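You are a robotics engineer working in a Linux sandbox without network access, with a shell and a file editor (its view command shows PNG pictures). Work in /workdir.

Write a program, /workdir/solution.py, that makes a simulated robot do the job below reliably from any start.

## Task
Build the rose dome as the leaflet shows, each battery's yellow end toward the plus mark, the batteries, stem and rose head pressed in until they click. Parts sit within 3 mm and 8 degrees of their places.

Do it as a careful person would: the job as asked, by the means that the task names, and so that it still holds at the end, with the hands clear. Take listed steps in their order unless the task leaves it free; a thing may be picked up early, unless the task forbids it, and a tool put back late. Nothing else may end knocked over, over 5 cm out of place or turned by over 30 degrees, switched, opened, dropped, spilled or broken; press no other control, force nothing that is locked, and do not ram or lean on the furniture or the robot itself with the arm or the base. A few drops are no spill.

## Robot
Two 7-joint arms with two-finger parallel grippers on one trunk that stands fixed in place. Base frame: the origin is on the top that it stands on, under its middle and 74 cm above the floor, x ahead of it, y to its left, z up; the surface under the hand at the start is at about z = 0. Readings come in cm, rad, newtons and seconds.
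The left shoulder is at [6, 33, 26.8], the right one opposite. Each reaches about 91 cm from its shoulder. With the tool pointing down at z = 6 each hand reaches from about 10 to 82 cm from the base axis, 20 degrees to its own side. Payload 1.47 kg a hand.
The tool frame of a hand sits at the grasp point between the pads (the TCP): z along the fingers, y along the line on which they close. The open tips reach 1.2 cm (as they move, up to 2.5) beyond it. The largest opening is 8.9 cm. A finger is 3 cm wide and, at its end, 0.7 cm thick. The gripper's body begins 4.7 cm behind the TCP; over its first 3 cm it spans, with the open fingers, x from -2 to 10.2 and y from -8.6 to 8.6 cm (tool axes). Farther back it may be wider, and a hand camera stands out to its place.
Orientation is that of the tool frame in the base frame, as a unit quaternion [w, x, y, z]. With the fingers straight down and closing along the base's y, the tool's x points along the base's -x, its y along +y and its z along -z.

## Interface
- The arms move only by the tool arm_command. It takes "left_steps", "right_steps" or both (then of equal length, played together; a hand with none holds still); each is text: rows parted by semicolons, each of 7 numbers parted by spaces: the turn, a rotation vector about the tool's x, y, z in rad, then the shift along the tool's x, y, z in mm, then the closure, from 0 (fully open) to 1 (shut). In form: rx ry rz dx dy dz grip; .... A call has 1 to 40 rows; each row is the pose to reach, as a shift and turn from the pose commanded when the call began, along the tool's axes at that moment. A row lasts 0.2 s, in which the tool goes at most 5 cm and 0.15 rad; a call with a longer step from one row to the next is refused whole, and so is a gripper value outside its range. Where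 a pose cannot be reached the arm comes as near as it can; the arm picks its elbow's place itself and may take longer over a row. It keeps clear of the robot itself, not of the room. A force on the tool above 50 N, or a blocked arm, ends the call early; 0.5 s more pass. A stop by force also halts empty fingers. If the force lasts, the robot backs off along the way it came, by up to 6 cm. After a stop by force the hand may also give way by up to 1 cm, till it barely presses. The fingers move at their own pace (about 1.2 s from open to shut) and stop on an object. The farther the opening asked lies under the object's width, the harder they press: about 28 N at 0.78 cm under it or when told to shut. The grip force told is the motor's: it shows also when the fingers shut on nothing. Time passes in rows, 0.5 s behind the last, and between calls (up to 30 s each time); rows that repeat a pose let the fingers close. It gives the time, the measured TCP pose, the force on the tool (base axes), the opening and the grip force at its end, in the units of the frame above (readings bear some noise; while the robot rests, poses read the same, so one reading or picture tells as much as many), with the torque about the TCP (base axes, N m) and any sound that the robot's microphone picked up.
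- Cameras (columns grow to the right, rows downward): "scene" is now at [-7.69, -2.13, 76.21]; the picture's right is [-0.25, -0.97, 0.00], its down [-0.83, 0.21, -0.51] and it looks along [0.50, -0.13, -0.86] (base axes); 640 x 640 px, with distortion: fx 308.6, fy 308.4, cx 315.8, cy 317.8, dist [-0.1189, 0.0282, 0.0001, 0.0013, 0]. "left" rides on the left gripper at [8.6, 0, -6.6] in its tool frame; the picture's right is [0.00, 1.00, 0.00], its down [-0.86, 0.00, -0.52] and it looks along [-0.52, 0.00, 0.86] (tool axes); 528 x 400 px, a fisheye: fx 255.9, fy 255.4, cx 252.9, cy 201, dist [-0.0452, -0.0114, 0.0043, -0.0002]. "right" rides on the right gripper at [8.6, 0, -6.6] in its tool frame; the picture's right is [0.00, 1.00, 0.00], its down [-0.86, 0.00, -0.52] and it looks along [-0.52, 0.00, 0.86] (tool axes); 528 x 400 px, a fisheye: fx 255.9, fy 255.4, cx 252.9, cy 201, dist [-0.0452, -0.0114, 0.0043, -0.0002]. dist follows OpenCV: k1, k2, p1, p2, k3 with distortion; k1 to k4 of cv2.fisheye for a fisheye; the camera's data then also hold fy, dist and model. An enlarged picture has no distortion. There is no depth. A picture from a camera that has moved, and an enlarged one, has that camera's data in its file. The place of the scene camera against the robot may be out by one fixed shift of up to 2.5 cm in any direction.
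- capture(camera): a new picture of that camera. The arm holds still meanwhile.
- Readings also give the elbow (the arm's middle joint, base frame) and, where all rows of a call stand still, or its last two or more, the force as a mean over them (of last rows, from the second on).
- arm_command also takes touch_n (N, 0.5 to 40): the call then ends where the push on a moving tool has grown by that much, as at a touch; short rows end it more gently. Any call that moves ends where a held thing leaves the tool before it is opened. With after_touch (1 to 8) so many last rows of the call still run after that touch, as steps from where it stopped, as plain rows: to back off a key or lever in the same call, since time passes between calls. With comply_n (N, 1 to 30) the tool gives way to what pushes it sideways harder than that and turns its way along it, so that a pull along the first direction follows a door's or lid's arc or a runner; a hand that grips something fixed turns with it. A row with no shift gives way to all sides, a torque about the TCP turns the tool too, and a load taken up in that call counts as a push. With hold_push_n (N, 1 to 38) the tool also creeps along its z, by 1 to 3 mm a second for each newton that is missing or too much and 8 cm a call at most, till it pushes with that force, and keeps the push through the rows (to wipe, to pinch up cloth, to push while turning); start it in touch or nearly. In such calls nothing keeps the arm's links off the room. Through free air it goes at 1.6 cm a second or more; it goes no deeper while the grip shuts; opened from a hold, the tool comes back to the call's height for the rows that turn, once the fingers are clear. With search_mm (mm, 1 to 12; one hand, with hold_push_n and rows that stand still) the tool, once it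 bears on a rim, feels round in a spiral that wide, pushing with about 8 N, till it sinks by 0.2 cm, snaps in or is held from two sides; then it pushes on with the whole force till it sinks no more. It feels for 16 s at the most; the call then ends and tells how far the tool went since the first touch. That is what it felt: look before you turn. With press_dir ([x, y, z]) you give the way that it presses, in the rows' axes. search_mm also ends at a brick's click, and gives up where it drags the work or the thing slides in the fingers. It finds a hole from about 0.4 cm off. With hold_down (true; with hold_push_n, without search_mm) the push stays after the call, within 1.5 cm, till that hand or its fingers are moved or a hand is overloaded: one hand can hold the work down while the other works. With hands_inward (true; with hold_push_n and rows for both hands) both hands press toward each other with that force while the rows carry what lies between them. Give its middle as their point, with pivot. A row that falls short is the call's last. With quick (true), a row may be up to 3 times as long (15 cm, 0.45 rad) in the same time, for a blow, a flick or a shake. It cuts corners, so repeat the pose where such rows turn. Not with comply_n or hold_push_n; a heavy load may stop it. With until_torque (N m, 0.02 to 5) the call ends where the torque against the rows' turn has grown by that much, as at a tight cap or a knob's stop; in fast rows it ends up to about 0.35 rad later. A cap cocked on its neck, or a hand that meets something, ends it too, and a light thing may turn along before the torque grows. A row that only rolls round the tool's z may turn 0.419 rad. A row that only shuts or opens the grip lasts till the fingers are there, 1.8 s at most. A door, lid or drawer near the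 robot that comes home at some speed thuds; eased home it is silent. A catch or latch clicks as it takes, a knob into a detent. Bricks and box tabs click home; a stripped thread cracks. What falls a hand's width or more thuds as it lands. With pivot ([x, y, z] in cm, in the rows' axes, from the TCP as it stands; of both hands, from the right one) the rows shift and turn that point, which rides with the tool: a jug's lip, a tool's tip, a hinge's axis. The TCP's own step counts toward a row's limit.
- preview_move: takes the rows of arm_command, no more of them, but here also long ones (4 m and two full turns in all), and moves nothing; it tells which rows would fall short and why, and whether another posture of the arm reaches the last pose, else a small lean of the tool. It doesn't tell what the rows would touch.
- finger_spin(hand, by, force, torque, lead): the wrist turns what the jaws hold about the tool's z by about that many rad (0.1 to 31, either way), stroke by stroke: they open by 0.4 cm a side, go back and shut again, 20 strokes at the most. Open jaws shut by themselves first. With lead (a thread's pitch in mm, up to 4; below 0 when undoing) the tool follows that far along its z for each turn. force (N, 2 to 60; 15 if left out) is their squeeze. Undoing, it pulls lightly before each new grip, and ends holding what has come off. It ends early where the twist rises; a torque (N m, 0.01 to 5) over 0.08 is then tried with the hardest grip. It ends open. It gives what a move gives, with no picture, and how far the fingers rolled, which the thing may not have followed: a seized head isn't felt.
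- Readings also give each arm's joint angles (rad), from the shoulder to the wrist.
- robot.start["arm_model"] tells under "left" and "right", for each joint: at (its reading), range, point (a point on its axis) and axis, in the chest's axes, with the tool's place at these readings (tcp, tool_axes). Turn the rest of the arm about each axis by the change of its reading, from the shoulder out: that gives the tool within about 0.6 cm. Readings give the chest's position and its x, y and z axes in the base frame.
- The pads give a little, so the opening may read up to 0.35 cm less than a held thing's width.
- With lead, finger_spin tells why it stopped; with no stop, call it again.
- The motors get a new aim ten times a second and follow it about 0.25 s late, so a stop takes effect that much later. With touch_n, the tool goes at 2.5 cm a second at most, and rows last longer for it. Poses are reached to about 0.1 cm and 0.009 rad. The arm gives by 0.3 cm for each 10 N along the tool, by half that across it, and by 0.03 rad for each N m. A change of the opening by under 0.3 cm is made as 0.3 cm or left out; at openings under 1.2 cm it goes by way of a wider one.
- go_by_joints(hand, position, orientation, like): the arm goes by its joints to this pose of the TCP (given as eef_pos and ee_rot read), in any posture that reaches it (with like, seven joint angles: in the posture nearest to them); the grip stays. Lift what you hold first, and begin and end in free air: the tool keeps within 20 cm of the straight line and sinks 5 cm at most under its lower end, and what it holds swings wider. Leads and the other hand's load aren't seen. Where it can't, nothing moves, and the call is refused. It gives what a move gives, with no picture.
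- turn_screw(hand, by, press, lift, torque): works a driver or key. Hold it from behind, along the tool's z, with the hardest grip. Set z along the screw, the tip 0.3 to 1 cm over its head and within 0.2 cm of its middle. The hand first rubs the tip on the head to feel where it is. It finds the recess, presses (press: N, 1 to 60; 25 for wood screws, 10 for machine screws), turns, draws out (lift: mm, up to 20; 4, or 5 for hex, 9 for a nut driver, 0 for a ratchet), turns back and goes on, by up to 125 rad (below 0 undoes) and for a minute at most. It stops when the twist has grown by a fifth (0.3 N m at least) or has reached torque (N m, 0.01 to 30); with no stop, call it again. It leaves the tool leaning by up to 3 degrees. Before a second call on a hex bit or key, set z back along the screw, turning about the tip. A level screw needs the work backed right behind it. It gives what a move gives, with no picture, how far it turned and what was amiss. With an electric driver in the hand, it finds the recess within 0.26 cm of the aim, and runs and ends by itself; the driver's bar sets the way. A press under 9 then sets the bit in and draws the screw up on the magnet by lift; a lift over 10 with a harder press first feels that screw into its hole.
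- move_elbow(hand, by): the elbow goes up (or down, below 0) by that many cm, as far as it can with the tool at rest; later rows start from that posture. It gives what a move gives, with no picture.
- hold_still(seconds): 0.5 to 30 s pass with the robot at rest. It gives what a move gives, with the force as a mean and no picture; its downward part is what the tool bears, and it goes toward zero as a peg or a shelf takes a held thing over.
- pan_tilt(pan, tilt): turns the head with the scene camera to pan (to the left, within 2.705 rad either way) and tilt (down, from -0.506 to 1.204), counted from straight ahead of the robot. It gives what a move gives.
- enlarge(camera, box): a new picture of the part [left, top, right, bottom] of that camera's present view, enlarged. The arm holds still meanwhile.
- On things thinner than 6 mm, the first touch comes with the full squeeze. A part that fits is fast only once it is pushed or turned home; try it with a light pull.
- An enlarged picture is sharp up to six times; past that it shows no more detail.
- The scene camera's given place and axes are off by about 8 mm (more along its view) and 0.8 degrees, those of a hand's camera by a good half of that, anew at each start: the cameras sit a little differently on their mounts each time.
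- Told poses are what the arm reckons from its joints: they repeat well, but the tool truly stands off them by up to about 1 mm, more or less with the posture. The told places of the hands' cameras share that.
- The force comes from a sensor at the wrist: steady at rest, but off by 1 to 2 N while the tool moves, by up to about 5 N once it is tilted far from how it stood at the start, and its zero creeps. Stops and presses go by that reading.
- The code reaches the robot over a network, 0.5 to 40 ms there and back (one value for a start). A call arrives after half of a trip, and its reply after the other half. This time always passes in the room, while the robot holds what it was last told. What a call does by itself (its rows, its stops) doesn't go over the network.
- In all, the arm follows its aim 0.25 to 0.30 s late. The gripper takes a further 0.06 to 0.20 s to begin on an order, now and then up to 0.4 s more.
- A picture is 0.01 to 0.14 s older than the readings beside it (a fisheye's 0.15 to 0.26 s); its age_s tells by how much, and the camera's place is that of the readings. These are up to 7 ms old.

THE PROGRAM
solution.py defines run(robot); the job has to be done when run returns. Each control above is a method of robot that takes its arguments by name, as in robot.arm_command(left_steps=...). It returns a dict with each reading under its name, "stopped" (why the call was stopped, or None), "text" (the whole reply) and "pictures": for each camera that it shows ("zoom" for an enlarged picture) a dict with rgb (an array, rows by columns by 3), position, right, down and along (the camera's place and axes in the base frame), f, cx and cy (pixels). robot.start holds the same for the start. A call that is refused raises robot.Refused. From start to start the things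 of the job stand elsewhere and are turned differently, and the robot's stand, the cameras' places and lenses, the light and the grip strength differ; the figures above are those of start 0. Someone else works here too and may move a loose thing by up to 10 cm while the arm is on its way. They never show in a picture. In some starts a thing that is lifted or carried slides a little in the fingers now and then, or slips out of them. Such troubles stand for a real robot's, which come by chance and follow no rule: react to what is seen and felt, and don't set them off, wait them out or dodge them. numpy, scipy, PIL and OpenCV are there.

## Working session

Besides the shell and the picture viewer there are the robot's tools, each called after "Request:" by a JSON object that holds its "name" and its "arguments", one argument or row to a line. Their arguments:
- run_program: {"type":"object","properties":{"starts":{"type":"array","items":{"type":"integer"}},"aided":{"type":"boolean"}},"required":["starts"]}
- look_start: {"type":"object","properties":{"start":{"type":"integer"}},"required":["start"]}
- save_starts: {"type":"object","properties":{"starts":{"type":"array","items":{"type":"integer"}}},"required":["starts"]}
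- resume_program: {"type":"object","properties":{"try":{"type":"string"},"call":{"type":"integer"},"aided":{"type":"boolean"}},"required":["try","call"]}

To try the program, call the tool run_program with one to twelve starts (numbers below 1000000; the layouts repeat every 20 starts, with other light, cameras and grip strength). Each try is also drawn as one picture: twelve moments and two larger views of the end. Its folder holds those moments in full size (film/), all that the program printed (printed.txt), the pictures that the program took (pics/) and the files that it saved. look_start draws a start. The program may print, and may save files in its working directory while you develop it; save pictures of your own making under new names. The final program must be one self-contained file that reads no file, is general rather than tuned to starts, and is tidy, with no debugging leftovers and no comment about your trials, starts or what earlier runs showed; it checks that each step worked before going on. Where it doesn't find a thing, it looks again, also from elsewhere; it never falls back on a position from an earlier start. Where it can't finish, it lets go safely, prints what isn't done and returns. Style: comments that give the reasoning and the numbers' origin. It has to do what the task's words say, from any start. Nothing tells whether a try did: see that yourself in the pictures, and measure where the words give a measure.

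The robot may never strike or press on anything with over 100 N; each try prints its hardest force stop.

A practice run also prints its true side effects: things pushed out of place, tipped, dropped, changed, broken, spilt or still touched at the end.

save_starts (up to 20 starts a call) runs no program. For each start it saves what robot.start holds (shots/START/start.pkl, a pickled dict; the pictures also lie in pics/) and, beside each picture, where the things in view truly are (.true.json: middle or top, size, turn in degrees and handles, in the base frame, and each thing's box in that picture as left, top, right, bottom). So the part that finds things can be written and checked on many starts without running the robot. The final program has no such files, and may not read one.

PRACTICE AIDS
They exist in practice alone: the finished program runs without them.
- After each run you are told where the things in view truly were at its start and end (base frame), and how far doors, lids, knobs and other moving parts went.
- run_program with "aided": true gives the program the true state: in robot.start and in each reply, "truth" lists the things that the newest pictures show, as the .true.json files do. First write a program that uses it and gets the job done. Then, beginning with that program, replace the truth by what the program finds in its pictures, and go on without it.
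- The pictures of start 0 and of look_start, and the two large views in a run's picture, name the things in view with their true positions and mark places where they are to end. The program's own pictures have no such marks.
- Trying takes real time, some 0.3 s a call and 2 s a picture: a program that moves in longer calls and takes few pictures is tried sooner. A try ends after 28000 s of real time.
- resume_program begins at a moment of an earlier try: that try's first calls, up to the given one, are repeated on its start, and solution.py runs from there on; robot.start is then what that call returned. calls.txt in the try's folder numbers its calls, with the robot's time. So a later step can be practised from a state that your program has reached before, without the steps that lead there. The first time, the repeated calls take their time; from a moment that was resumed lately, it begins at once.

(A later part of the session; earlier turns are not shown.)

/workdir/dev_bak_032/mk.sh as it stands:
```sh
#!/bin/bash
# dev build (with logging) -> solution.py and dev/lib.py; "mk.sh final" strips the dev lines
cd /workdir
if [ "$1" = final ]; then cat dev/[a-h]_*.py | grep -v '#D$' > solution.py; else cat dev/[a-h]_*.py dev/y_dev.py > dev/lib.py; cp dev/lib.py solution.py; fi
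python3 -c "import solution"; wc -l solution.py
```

```bash
cd /workdir; for s in 93 113 87 88 90; do echo "## $s"; sed -n '/=====/,$p' runs/041_start$s/log.txt | grep -E "^(=====|closed|RES|SLIP|STOP|none|TROUBLE)" | sed -E 's/^===== ([0-9.]+).*/\n\1/; s/off.*//; s/stopped in (row [0-9]+).*/\1/; s/TROUBLE the bow has slipped out of the fingers//' | tr '\n' '~' | sed 's/~~/\n/g; s/~/ /g' | cut -c1-170; echo; done
```

```text
## 93
 2.7 closed 2.79 3.0  SLIP bow [ 37.45 -38.43   7.25] 3.28 1.0 row 7  []
2.5 closed 2.6 4.4  RES 2.5 [(2.53, 2.3), (2.53, 2.6), (2.53, 2.7)]
2.3 closed 2.4 6.4  RES 2.3 [(2.4, 4.3), (2.4, 4.3), (2.4, 4.4)]
2.7 closed 2.79 3.4  RES 2.7 [(2.79, 0.9), (2.73, 1.5), (2.73, 1.0)]
2.5 closed 2.6 4.5  RES 2.5 [(2.53, 2.7), (2.53, 1.8), (2.53, 2.7)]
2.3 closed 2.4 6.4  RES 2.3 [(2.44, 3.8), (2.44, 3.9), (2.44, 3.1)]
2.7 closed 2.79 0.1  TROUBLE the fingers closed to 2.8 cm, and not on it []
2.5 closed 2.55 4.3  RES 2.5 [(2.53, 2.7), (2.53, 2.1), (2.53, 2.7)]
2.3 closed 2.4 5.2  RES 2.3 [(2.44, 3.8), (2.44, 3.7), (2.44, 3.6)] 

## 113
 2.3 closed 2.27 0.0  TROUBLE the fingers closed to 2.3 cm, and not on it []
2.7 closed 2.81 3.5  SLIP bow [ 44.61 -41.55  13.08] 2.75 0.3 None  []
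2.5 closed 2.65 3.1  RES 2.5 [(2.57, 1.3), (2.57, 1.5), (2.57, 1.3)]
2.3 closed 2.57 8.0  RES 2.3 [(2.4, 3.6), (2.4, 3.1), (2.4, 4.0)] SLIP bow [ 44.2 -41.1   1.3] 2.35 2.2 row 12  [(2.4, 3.6), (2.4, 3.1), (2.4, 4.0)]
2.7 closed 2.81 3.5  RES 2.7 [(2.73, 1.0), (2.73, 2.0), (2.73, 2.0)]
2.5 closed 2.73 5.9  RES 2.5 [(2.57, 1.2), (2.57, 1.1), (2.57, 1.6)] TROUBLE there is no room to put the bow down [(2.57, 1.2), (2.57, 1.1), (2.57, 1.6)] 

## 87
 2.7 closed 2.81 3.4  RES 2.7 [(2.71, 1.4), (2.71, 1.4), (2.71, 2.0)]
2.5 closed 2.39 21.9  SLIP bow [ 29.94 -40.04   1.14] 2.65 0.9 row 2  []
2.3 closed 2.37 2.1  RES 2.3 [(2.39, 2.5), (2.39, 3.2), (2.39, 3.0)]
2.7 closed 2.81 2.6  RES 2.7 [(2.76, 1.7), (2.76, 1.1), (2.76, 1.2)]
2.5 closed 2.44 16.0  SLIP bow [ 29.86 -40.06   1.37] 2.71 1.3 row 2  []
2.3 closed 2.37 3.0  SLIP bow [ 30.93 -40.14   6.8 ] 2.28 0.0 row 7  []
2.7 closed 2.69 0.1  TROUBLE the fingers closed to 2.7 cm, and not on it []
2.5 closed 2.48 8.0  SLIP bow [ 36.43 -40.79   2.74] 2.48 0.0 row 3  []
2.3 closed 2.37 3.9  SLIP bow [ 36.49 -40.79   7.14] 2.32 0.1 row 7  [] 

## 88
 2.5 closed 2.55 4.5  RES 2.5 [(2.49, 2.5), (2.49, 1.5), (2.49, 2.4)]
2.3 closed 2.41 4.7  SLIP bow [ 30.91 -27.75   7.14] 2.64 1.2 row 7  []
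2.7 closed 2.81 3.1  RES 2.7 [(2.75, 1.0), (2.75, 1.2), (2.75, 1.6)]
2.5 TROUBLE from close by it is not where it was seen []
2.3 closed 2.41 2.4  RES 2.3 [(2.41, 3.3), (2.41, 3.3), (2.41, 3.0)]
2.7 closed 2.75 5.1  RES 2.7 [(2.64, 1.1), (2.64, 1.2), (2.64, 1.2)]
2.5 closed 2.55 2.1  SLIP bow [ 31.73 -35.03   6.84] 2.49 0.0 row 7  []
2.3 closed 2.35 4.1  SLIP bow [ 31.78 -35.22   4.61] 2.23 0.0 row 5  []
2.7 STOP [ 31.61 -35.35   2.85] [ 31.59 -35.35   2.88] [-0.28 -0.19  0.12  2.93  0.51  0.51  0.88] [0.19] row 1 closed 3.25 0.5  TROUBLE the fingers closed to 3.2 cm, and

## 90
 2.7 closed 2.69 0.0  TROUBLE the fingers closed to 2.7 cm, and not on it []
2.5 closed 2.69 5.3  RES 2.5 [(2.57, 2.4), (2.57, 2.4), (2.57, 2.5)]
2.3 closed 2.46 6.9  RES 2.3 [(2.46, 3.3), (2.46, 3.0), (2.46, 3.3)]
2.7 closed 2.85 3.1  SLIP bow [ 8.41 -9.58  7.07] 2.73 0.1 row 7  []
2.5 closed 2.61 4.4  RES 2.5 [(2.54, 2.5), (2.54, 1.6), (2.54, 2.5)]
2.3 closed 2.46 4.9  RES 2.3 [(2.42, 3.5), (2.42, 3.7), (2.42, 3.3)]
2.7 closed 2.81 2.7  RES 2.7 [(2.77, 1.9), (2.77, 2.1), (2.77, 1.0)]
2.5 closed 2.65 5.0  RES 2.5 [(2.57, 2.6), (2.57, 2.0), (2.57, 2.0)]
2.3 closed 2.46 5.6  RES 2.3 [(2.38, 3.9), (2.38, 3.9), (2.38, 3.6)] TROUBLE there is no room to put the bow down [(2.38, 3.9), (2.38, 3.9), (2.38, 3.6)] 
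```

```bash
cd /workdir; wc -l dev/*.py; cat dev/mk.sh
```

```text
   129 dev/a_geom.py
   426 dev/b_arm.py
   309 dev/c_cam.py
    30 dev/cal0.py
   186 dev/d_parts.py
    23 dev/dims.py
    17 dev/dims2.py
   371 dev/e_things.py
     4 dev/ed.py
   113 dev/f_table.py
    62 dev/fake.py
   197 dev/g_cell.py
   444 dev/h_job.py
    15 dev/held_test.py
    48 dev/leaf0.py
  2255 dev/lib.py
    63 dev/lib0.py
    12 dev/mont.py
    12 dev/mosaic.py
     4 dev/resume.py
    38 dev/rose0.py
    36 dev/scan0.py
    22 dev/scan1.py
    26 dev/sum.py
   944 dev/survey_prog.py
     7 dev/truth.py
   175 dev/x_exp.py
  1392 dev/xlib.py
    82 dev/y_dev.py
  7442 total
#!/bin/bash
# dev build (with logging) -> solution.py and dev/lib.py; "mk.sh final" strips the dev lines (#D); #F lines are final-only
cd /workdir
if [ "$1" = final ]; then cat dev/[a-h]_*.py | grep -v '#D$' | sed 's/   #F$//' > solution.py; else cat dev/[a-h]_*.py dev/y_dev.py | grep -v '#F$' > dev/lib.py; cp dev/lib.py solution.py; fi
python3 -c "import solution"; wc -l solution.py
```

```bash
cd /workdir; cat dev/h_job.py
```

```text
# ---------------------------------------------------------------- the job

SEEN = 0.3      # the share of an outline that has to be found for a thing to count as there
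ATTEMPTS = 5


def approach(tool):
    """The way to a grip: from where the fingers clear the part, along them, then straight down."""
    return [tool.shifted(2 * UP - 5.2 * tool.axis), tool.shifted(2 * UP), tool]


class Job(Cell):
    """Builds the dome, part by part: take it, line it up, lower it, press it, look at it."""

    def build(self):
        if not resumed(self):   #D
            self.survey()   #D
        self.survey()   #F
        for part in self.parts:
            if part.seat: continue   #D
            checkpoint(self, part)   #D
            lost = None
            for attempt in range(ATTEMPTS):
                try:
                    log("=====", part.name, self.last["clock"])   #D
                    if attempt:
                        self.let_go()
                    if lost:
                        self.find(lost)
                    self.build_in(part)
                    break
                except Trouble as trouble:
                    print(f"{part.name}: {trouble}")
                    log("TROUBLE", part.name, trouble)   #D
                    lost = trouble.thing if isinstance(trouble, Lost) else None
            else:
                part.seat = None
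                raise Trouble(f"the {part.name} would not go in")

    def build_in(self, part):
        if part.seat is None:
            for thing in (self.base, part):
                if thing.pose is None:
                    self.find(thing)
            hand = self.take(part, self.ways_in)
            if hand is None:
                self.make_way(part)
                hand = self.take(part, self.ways_in)
            if hand is None:
                raise Trouble("no hand has room to take it and build it in")
            self.put_in(hand)
        self.inspect(part)

    def make_way(self, part):
        """Set a neighbour aside that is in the way, or else the part itself, for a better grip."""
        loose = sorted((other for other in self.parts if other.pose and not other.seat and other is not self.stem),
                       key=lambda other: length(other.place - part.place))
        in_the_way = [other for other in loose[:4] if other is not part and self.plan(part, self.ways_in(part), [other])]
        for other in in_the_way + [part] * (part in loose):
            log("MAKE WAY", other.name)   #D
            hand = self.take(other, self.ways_aside)
            if hand:
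                self.gauge_held(hand)
                return self.set_down(hand, self.ways_aside(other))

    # ---- choosing

    def free_seats(self, part):
        taken = [other.seat.p for other in self.built()[1:] if other.name == part.name]
        return [seat for seat in part.seats() if all(length(seat.p - p) > 1 for p in taken)]

    def build_top(self):
        return max(thing.top + (thing.seat.p[2] if thing.seat else 0) for thing in self.built())

    def ways_in(self, part):
        """The part's last stretch to each of its seats, from 2 cm over all that is built so far."""
        seats = [self.base.pose * seat for seat in self.free_seats(part)]
        return [[Pose(at_height(seat.p, self.build_top() + 2), seat.R), seat] for seat in seats]

    def ways_aside(self, part):
        """Its last stretch to a bare patch of the table, near by and in easy reach, in eight turns."""
        pose = part.pose or self.origin
        place = pose(part.middle)
        spots = np.mgrid[20:51:2.5, -50:51:2.5, 1:2].reshape(3, -1).T
        # Tall things need a wider berth than flat ones: the gripper's body is 8 cm wider than the fingers.
        room = np.min([np.minimum(distance(spots), distance(spots + 9 * UP) - 8 * (distance(spots + 9 * UP) < 14))
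                       for distance in self.obstacles([part])[1:]], 0)
        room = np.minimum(room, length(spots[:, None, :2] - FEET).min(1) - 15)
        spot = spots[(np.minimum(room, part.core + 8) - 0.05 * length(spots - place)).argmax()]
        turned_round = [upright(at_height(spot, -self.floor(place)), turn) * Pose(-at_height(place, 0)) * pose
                        for turn in ROUND[::2]]
        return [[end.shifted(6 * UP), end] for end in turned_round]

    def reach(self, hand, ways, gap, touched):
        """What each of the tool's ways costs this hand, with the other one parked."""
        keys = np.round([[*way[-1].p, *way[-1].R.ravel()] for way in ways], 2) + 0.0
        _, first, back = np.unique(keys, axis=0, return_index=True, return_inverse=True)
        return hand.postures([ways[i] for i in first], gap, touched, other=False)[0][back.ravel()]

    def touched(self, part):
        """What the hand comes near on purpose when it takes the part."""
        return [part] + self.built() * self.on_base(part)

    def finger_room(self, part, ignore=()):
        """For each grip, the room round the fingers while they close."""
        fingers = np.vstack([finger_spheres(gap) for gap in np.linspace(np.mean(part.widths), part.wide, 3)])
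        takes = [part.pose * grip for grip, _ in part.grips]
        # Raised by 0.45 cm, so that what the part stands on does not count as being in the way.
        spheres = placed(np.array([take.p + 0.45 * UP for take in takes]), np.array([take.R for take in takes]), fingers)
        return room_left(spheres, self.obstacles(self.touched(part) + list(ignore)))

    def plan(self, part, ends, ignore=()):
        """The hands and grips (by number) that can take the part and bring it down one of the ways ends, the best first."""
        takes = [approach(part.pose * grip)[::2] for grip, _ in part.grips]
        puts = [[pose * grip for pose in way] for grip, _ in part.grips for way in ends]
        room = self.finger_room(part, ignore)
        own = np.array([cost for _, cost in part.grips]) + 12 * np.maximum(0, 0.55 - room) + 2.5 * part.tries
        own[room < -0.15] = np.inf
        options = []
        for hand in self.hands:
            costs = own + self.reach(hand, takes, part.wide, self.touched(part) + list(ignore))
            if np.isfinite(costs).any():
                costs += self.reach(hand, puts, np.mean(part.widths), self.built()).reshape(len(takes), -1).min(1)
                options += [(cost, hand, k) for k, cost in enumerate(costs) if np.isfinite(cost)]
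        options.sort(key=lambda option: option[0])
        log("plan", part.name, len(options), [(round(c, 1), h.name[0], round(float(np.arcsin(-part.grips[k][0].R[2, 0])), 2), room[k].round(2)) for c, h, k in options[:3]])   #D
        return [option[1:] for option in options]

    # ---- taking

    def take(self, part, ends):
        """Look at the part, grip it and lift it; gives the hand, or None if there is no room for that.

        ends(part) gives the ways down which the part is to go afterwards.
        """
        on_base = self.on_base(part)
        if not on_base:
            options = self.plan(part, ends(part))
            self.glance(options[0][0] if options else self.hands[int(part.place[1] < 0)], part)
        for _ in range(3):
            before, room = part.pose, self.finger_room(part)
            for hand, k in self.plan(part, ends(part))[:6]:
                hand.set_gap(part.wide)
                grip = part.grips[k][0]
                way = approach(before * grip)[::2]
                views = self.sight(hand, way[0], part.extent(before), way, self.touched(part))
                if views:
                    hand.glide(way[0])
                    break
            else:
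                return None
            pose, score = part.gauge_built(views, before) if on_base and part.green else part.gauge(views, before)
            show(f"take_{part.name}", views, [(pose, part.outline)])   #D
            log("gauge", pose.p, "moved", pose.p - before.p, "yaw %.1f tilt %.1f score %.2f" % (np.degrees(pose.yaw), np.degrees(pose.tilt), score))   #D
            if score < SEEN:
                part.tries[k] += 1
                part.misses.append(part.place)
                raise Trouble("from close by it is not where it was seen")
            self.record(part, pose)
            # The grip was chosen for the rough pose; it holds good if the exact one is much the same.
            if (length(pose(grip.p) - before(grip.p)) < 1.2 and length(rotvec(pose.R @ before.R.T)) < 0.4
                    and self.finger_room(part)[k] > min(0.3, room[k] - 0.1)):
                break
        part.tries[k] += 1
        hover, over, tool = approach(part.pose * grip)
        hand.glide(hover)
        if hand.follow([over, tool], step=0.5, touch_n=5) and hand.pose.p[2] - tool.p[2] > 0.25:
            raise Trouble("the fingers met something on their way down")
        hand.set_gap(part.squeeze)
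        log("closed", hand.gap, hand.reading("finger_force"), "off", hand.pose.p - tool.p, "F", hand.force)   #D
        if not hand.grips(part):
            raise Trouble(f"the fingers closed to {hand.gap:.1f} cm, and not on it")
        hand.part, hand.held, self.origin = part, hand.pose.inverse() * part.pose, part.pose
        self.record(part, None)
        if on_base:
            hand.glide(tool.shifted((self.build_top() + 2 - self.origin.p[2]) * UP), step=1.2)
        else:
            hand.glide(over, hover, step=1.2)
        return hand

    def gauge_held(self, hand):
        """See how the part sits in the fingers now."""
        part = hand.part
        points = hand.held(part.held_outline(hand.held.inverse()(hand.camera.p))[:, :3])
        middle, radius = points.mean(0), length(points - points.mean(0)).max()
        here = hand.aim
        if part.green:
            hand.follow([self.backdrop(hand, here(middle), radius + 0.3)])
        view = hand.shot(hand.pose(points), 1.5)
        log("backdrop", hand.aim.p - here.p)   #D
        hand.glide(here)
        guess = view.tool * hand.held
        view.load = ()
        pose, score = part.gauge_held(view, guess)
        show(f"held_{part.name}", view, [(pose, part.held_outline)])   #D
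        log("held", (pose.p - guess.p) @ view.tool.R, np.degrees(rotvec(pose.R @ guess.R.T) @ view.tool.R), "score %.2f" % score, "gap", hand.gap)   #D
        if score >= SEEN:
            hand.held = view.tool.inverse() * pose

    # ---- building in

    def landmarks(self):
        """Outlines in the base's frame: one by which the build is found, and that of its free top."""
        if not self.cover.seat:
            return base_outline, base_outline
        if self.dome.seat:
            return (moved(self.dome.seat, knob_outline),) * 2
        if not self.stem.seat:
            return moved(self.cover.seat, cover_outline), post_outline
        moss = moved(self.cover.seat, moss_outline)

        def mound(eye):
            return np.vstack([moss(eye), plinth_outline(eye)])
        bare = self.built()[-1]
        if bare is self.stem or bare.height + bare.top < 11:
            low = POST_TOP + 0.6 if bare is self.stem else bare.height + 1.9
            return mound, lambda eye: shaft_outline(low, self.stem.height + STEM_LENGTH, eye)
        return mound, mound

    def gauge_base(self, views, only=None):
        whole, top = (only, only) if only else self.landmarks()
        turn = 0.05 if whole is base_outline else FIXED
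        standing = upright(at_height(self.base.pose.p, 0), self.base.pose.yaw)
        pose, score = locate(views, whole, [standing], 1.6, [0.3, 0.3, 0.04, FIXED, FIXED, turn])
        if score < 0.7 * SEEN:   # the build itself hides much of it
            show("lost_base", views, [(pose, whole)])   #D
            raise Lost(self.base)
        exact, share = fit(views, top, pose, [0.08, 0.08, 0.03, FIXED, FIXED, FIXED], 0.15)
        show("base", views, [(pose, whole), (exact, top)])   #D
        log("base", pose.p, "moved", pose.p - self.base.pose.p, "yaw %.1f score %.2f" % (np.degrees(pose.yaw), score), "top", exact.p - pose.p, "%.2f" % share)   #D
        self.record(self.base, exact if share > 0.5 else pose)

    def line_up(self, hand, part):
        """Bring the part over the best of its seats and measure both; gives that seat."""
        seats = self.free_seats(part)
        ways = [[pose * hand.held.inverse() for pose in way] for way in self.ways_in(part)]
        costs = self.reach(hand, ways, hand.gap, self.built())
        points = self.base.pose(np.vstack([all_round(outline) for outline in self.landmarks()]))
        for i in np.argsort(costs)[:4]:
            views = np.isfinite(costs[i]) and self.sight(hand, ways[i][0], points, ways[i], self.built())
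            if views:
                self.gauge_base(views)
                self.gauge_held(hand)
                hand.glide(ways[i][0])
                return seats[i]
        raise Trouble("there is no room to bring it over the base")

    def sink(self, hand, goal, till=-0.8, force=3, step=0.4):
        """Go straight down, at most till so far over goal; True if the load bears on something first."""
        if hand.aim.p[2] < goal.p[2] + till:
            return False
        stopped = hand.follow([Pose(at_height(hand.aim.p, goal.p[2] + till), goal.R)], step=step, touch_n=force)
        if stopped: log("lowered", hand.pose.p - goal.p, "F", hand.force - self.unloaded, "M", hand.reading("moment"), hand.gap, force)   #D
        return bool(stopped)

    def lower(self, hand, pose):
        """Lower the part to pose, feeling for the way in where it lands on a rim. True when it is down."""
        part = hand.part
        goal, clicks = pose * hand.held.inverse(), self.clicks
        hand.glide(Pose(at_height(goal.p, hand.aim.p[2]), goal.R))
        self.unloaded = hand.force
        if self.sink(hand, goal, part.lead + 0.4):
            return False
        hand.align(hand.held.p, pose.p)
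        # A stop takes 0.25 s, so the rim is passed slowly. A graze there gives way to a firmer push.
        if all(self.sink(hand, goal, part.lead - 0.5, force, 0.15) for force in part.pushes[:2]):
            if part.pushes[1] == part.pushes[0]:
                return False
            if self.clicks == clicks:
                hand.send([hand.aim] * 3, hold_push_n=5, search_mm=3,
                          press_dir=[round(float(v), 3) for v in -hand.aim.R[2]])
                log("SEARCH", hand.pose.p - goal.p, self.last["text"][:0], self.last["stopped"])   #D
        log("  miss2", (pose.p - hand.pose(hand.held.p)) * [1, 1, 0])   #D
        for force in part.pushes:
            if self.clicks > clicks:
                break
            if not self.sink(hand, goal, force=force, step=0.3):
                break   # nothing bears it where its seat should
            if hand.pose.p[2] - goal.p[2] < part.slack:
                return True
            # It rubs on its guide: give way to the side by what the arm yields, 0.015 cm a newton.
            hand.send([hand.aim.shifted(0.02 * (hand.force - self.unloaded) * [1, 1, 0])])
        return self.clicks > clicks

    def press(self, hand, clicks):
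        """Push down in steps of up to 8 N till the part clicks; 40 N is more than any of them needs."""
        # A push from a bent arm also pushes toward its shoulder; the aim is moved against that.
        out = hand.aim.p - hand.chain.shoulder
        sway = out * [1, 1, 0] * out[2] / (out[:2] @ out[:2])
        for _ in range(26):
            felt = hand.force - self.unloaded
            if self.clicks > clicks or felt[2] > 40:
                break
            sink = 0.03 * min(8, 44 - felt[2])
            stopped = hand.send([hand.aim.shifted(sink * (sway - UP) + 0.01 * felt * [1, 1, 0])])
            log("  press", hand.pose.p, hand.force - self.unloaded, hand.gap)   #D
            if stopped:
                break
        hand.send([Pose(hand.pose.p, hand.aim.R)])
        return self.clicks > clicks

    def withdrawn(self, hand):
        """The tool's pose raised in the plane of the pads, till the fingers are 2 cm over the build."""
        across = hand.aim.R[:, 1]
        way = UP - across * across[2]
        lowest = hand.aim(finger_spheres(hand.gap)[:, :3])[:, 2].min() - 0.35
        return hand.aim.shifted(max(self.build_top() + 2 - lowest, 0) * way / way[2])

    def put_in(self, hand):
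        """Carry the hand's part to the base, low over the table, set it in its place and let go."""
        part = hand.part
        for _ in range(3):
            seat, clicks = self.line_up(hand, part), self.clicks
            above = hand.aim
            if self.lower(hand, self.base.pose * seat) and (not part.click or self.press(hand, clicks)):
                if not part.heavy:   # the base is light: it has gone along with whatever steered the part
                    along = hand.pose(hand.held.p) - self.base.pose(seat.p)
                    self.record(self.base, self.base.pose.shifted(along * [1, 1, 0]))
                hand.part, part.seat = None, seat
                self.record(part, self.base.pose * seat)
                self.builder = hand, self.base.pose.inverse() * self.withdrawn(hand)
                hand.set_gap(part.loose)
                return hand.glide(self.withdrawn(hand), step=1.5)
            hand.glide(Pose(at_height(hand.aim.p, above.p[2]), hand.aim.R), step=1.0)
        raise Trouble("it does not go home")

    def view_built(self, part):
        """The pose in which a part is seen in the build, with the hand clear of it."""
        hand, above = self.builder
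        points = self.base.pose(all_round(plinth_outline)) if part is self.dome else part.extent(part.pose)
        sights = (self.sight(hand, self.base.pose * Pose(R=rot(turn * UP)) * above, points)
                  for turn in (0, 0.8, -0.8, 1.6, -1.6, np.pi))
        views = next(filter(None, sights), None)
        if not views:
            raise Trouble(f"there is no room to look at the {part.name} in its place")
        if part is self.dome:   # both edges in the same pictures: the camera's errors cancel
            self.gauge_base(views, plinth_outline)
        pose, score = part.gauge_built(views, part.pose)
        show(f"inspect_{part.name}", views, [(pose, part.outline)])   #D
        log("inspect", pose.p - part.pose.p, "turn %.1f score %.2f" % (np.degrees(length(rotvec(pose.R @ part.pose.R.T))), score))   #D
        return pose if score >= SEEN else None

    def inspect(self, part):
        """See that the part stays in its place; if not, it counts as loose again."""
        pose = self.view_built(part)
        if pose is None:
            part.seat = None
            raise Lost(part)
        off, turn = pose.p - part.pose.p, length(rotvec(pose.R @ part.pose.R.T))
        if length(off[:2]) > part.play or abs(off[2]) > part.play or turn > np.radians(6.5):
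            part.seat, part.pose = None, pose
            raise Trouble(f"it sits {length(off):.1f} cm and {np.degrees(turn):.0f} degrees off its place")
        if self.dome.seat:
            self.centre_dome(pose if part is self.dome else self.view_built(self.dome))
        if part is not self.parts[-1]:
            self.glance(self.builder[0], self.base)

    def centre_dome(self, pose):
        """Nothing guides the dome, and the bow may drag it; it has to be seen well within the task's 3 mm."""
        for allowed in (0.16, 0.19, 0.22, 0.25):
            if allowed < 0.17 and start_no() % 2: allowed = 0   #D
            if pose is None:
                raise Trouble("the dome's foot is not to be seen on the base")
            if length((pose.p - self.dome.pose.p)[:2]) < allowed:
                return
            self.shift_dome(pose, (self.dome.pose.p - pose.p) * [1, 1, 0])
            pose = self.view_built(self.dome)
        raise Trouble("the dome does not stay in the middle of the base")

    def shift_dome(self, pose, by):
        """Lift the dome a little by the top of its knob, across the bow's loops, and shift it."""
        hand, dome = self.builder[0], self.dome
        pose = upright(pose.p, self.base.pose.yaw)
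        options = grips([0, np.pi], LEANS[:5], FLANGE + 1.55, KNOB_TOP - 0.6, 2.1)
        ways = [approach(pose * grip)[::2] for grip, _ in options]
        k = np.argmin(self.reach(hand, ways, dome.wide, self.built()) + [cost for _, cost in options])
        hand.set_gap(dome.wide)
        views = self.sight(hand, ways[k][0], dome.extent(pose), ways[k], self.built())
        if not views:
            raise Trouble("there is no room to take the dome by its knob")
        # The knob is measured itself, so that closing on it does not move the dome.
        knob, score = fit(views, knob_outline, pose, [0.1, 0.1, 0.03, FIXED, FIXED, FIXED])
        show("knob", views, [(knob, knob_outline)])   #D
        hover, over, tool = approach((knob if score >= SEEN else pose) * options[k][0])
        hand.glide(hover)
        if not hand.follow([over, tool], step=0.5, touch_n=5):
            hand.set_gap(0)
            foot = hand.pose.inverse()(pose.p)
            log("SHIFT", by, knob.p - pose.p, round(score, 2), hand.gap, hand.pose.p - tool.p)   #D
            hand.glide(tool.shifted(0.4 * UP), step=0.2)
            hand.align(foot, pose.p + by)
            self.sink(hand, tool, step=0.15)
            hand.set_gap(dome.wide)
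        hand.glide(over, hover, step=1.5)

    # ---- putting aside

    def set_down(self, hand, ends):
        """Put what the hand holds down at the end of one of these ways of the part, and go up."""
        part = hand.part
        chosen = hand.go([[pose * hand.held.inverse() for pose in way] for way in ends], touched=self.boards)
        if chosen is None:
            raise Trouble(f"there is no room to put the {part.name} down")
        self.unloaded = hand.force   #D
        self.sink(hand, ends[chosen][-1] * hand.held.inverse())
        self.record(part, hand.pose * hand.held)
        hand.part = None
        hand.set_gap(part.wide)
        hand.glide(*approach(hand.aim)[1::-1], step=1.5)
        self.overhead(hand, part.place)

    def let_go(self):
        """After trouble: put back what a hand holds, open the fingers and go up."""
        for hand in self.hands:
            if hand.part:
                hand.follow([hand.aim.shifted(UP)])
                self.set_down(hand, [[self.origin.shifted(6 * UP), self.origin]])
            elif hand.pose.p[2] < 28:
                hand.set_gap(min(hand.gap + 1.2, FULL_GAP))
                hand.follow(approach(hand.aim)[1::-1], step=1.5)
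                self.overhead(hand, hand.pose.p)

    def stand_back(self):
        """Leave both hands empty and out at the sides."""
        for step in (self.let_go, self.let_go, *(partial(self.park, hand) for hand in self.hands)):
            try:
                step()
            except (Trouble, self.robot.Refused) as trouble:
                print(f"While standing back: {trouble}.")


def run(robot):
    job = Job(robot)
    try:
        if not experiment(job):   #D
            job.build()   #D
        job.build()   #F
    except (Trouble, robot.Refused) as trouble:
        print(f"Stopped: {trouble}.")
        log("GAVE UP", trouble)   #D
    job.stand_back()
    undone = [part.name for part in job.parts if part.seat is None]
    print(f"Not built in: {', '.join(undone)}." if undone else "The rose dome is built.")
    log("END", job.last["clock"])   #D
```

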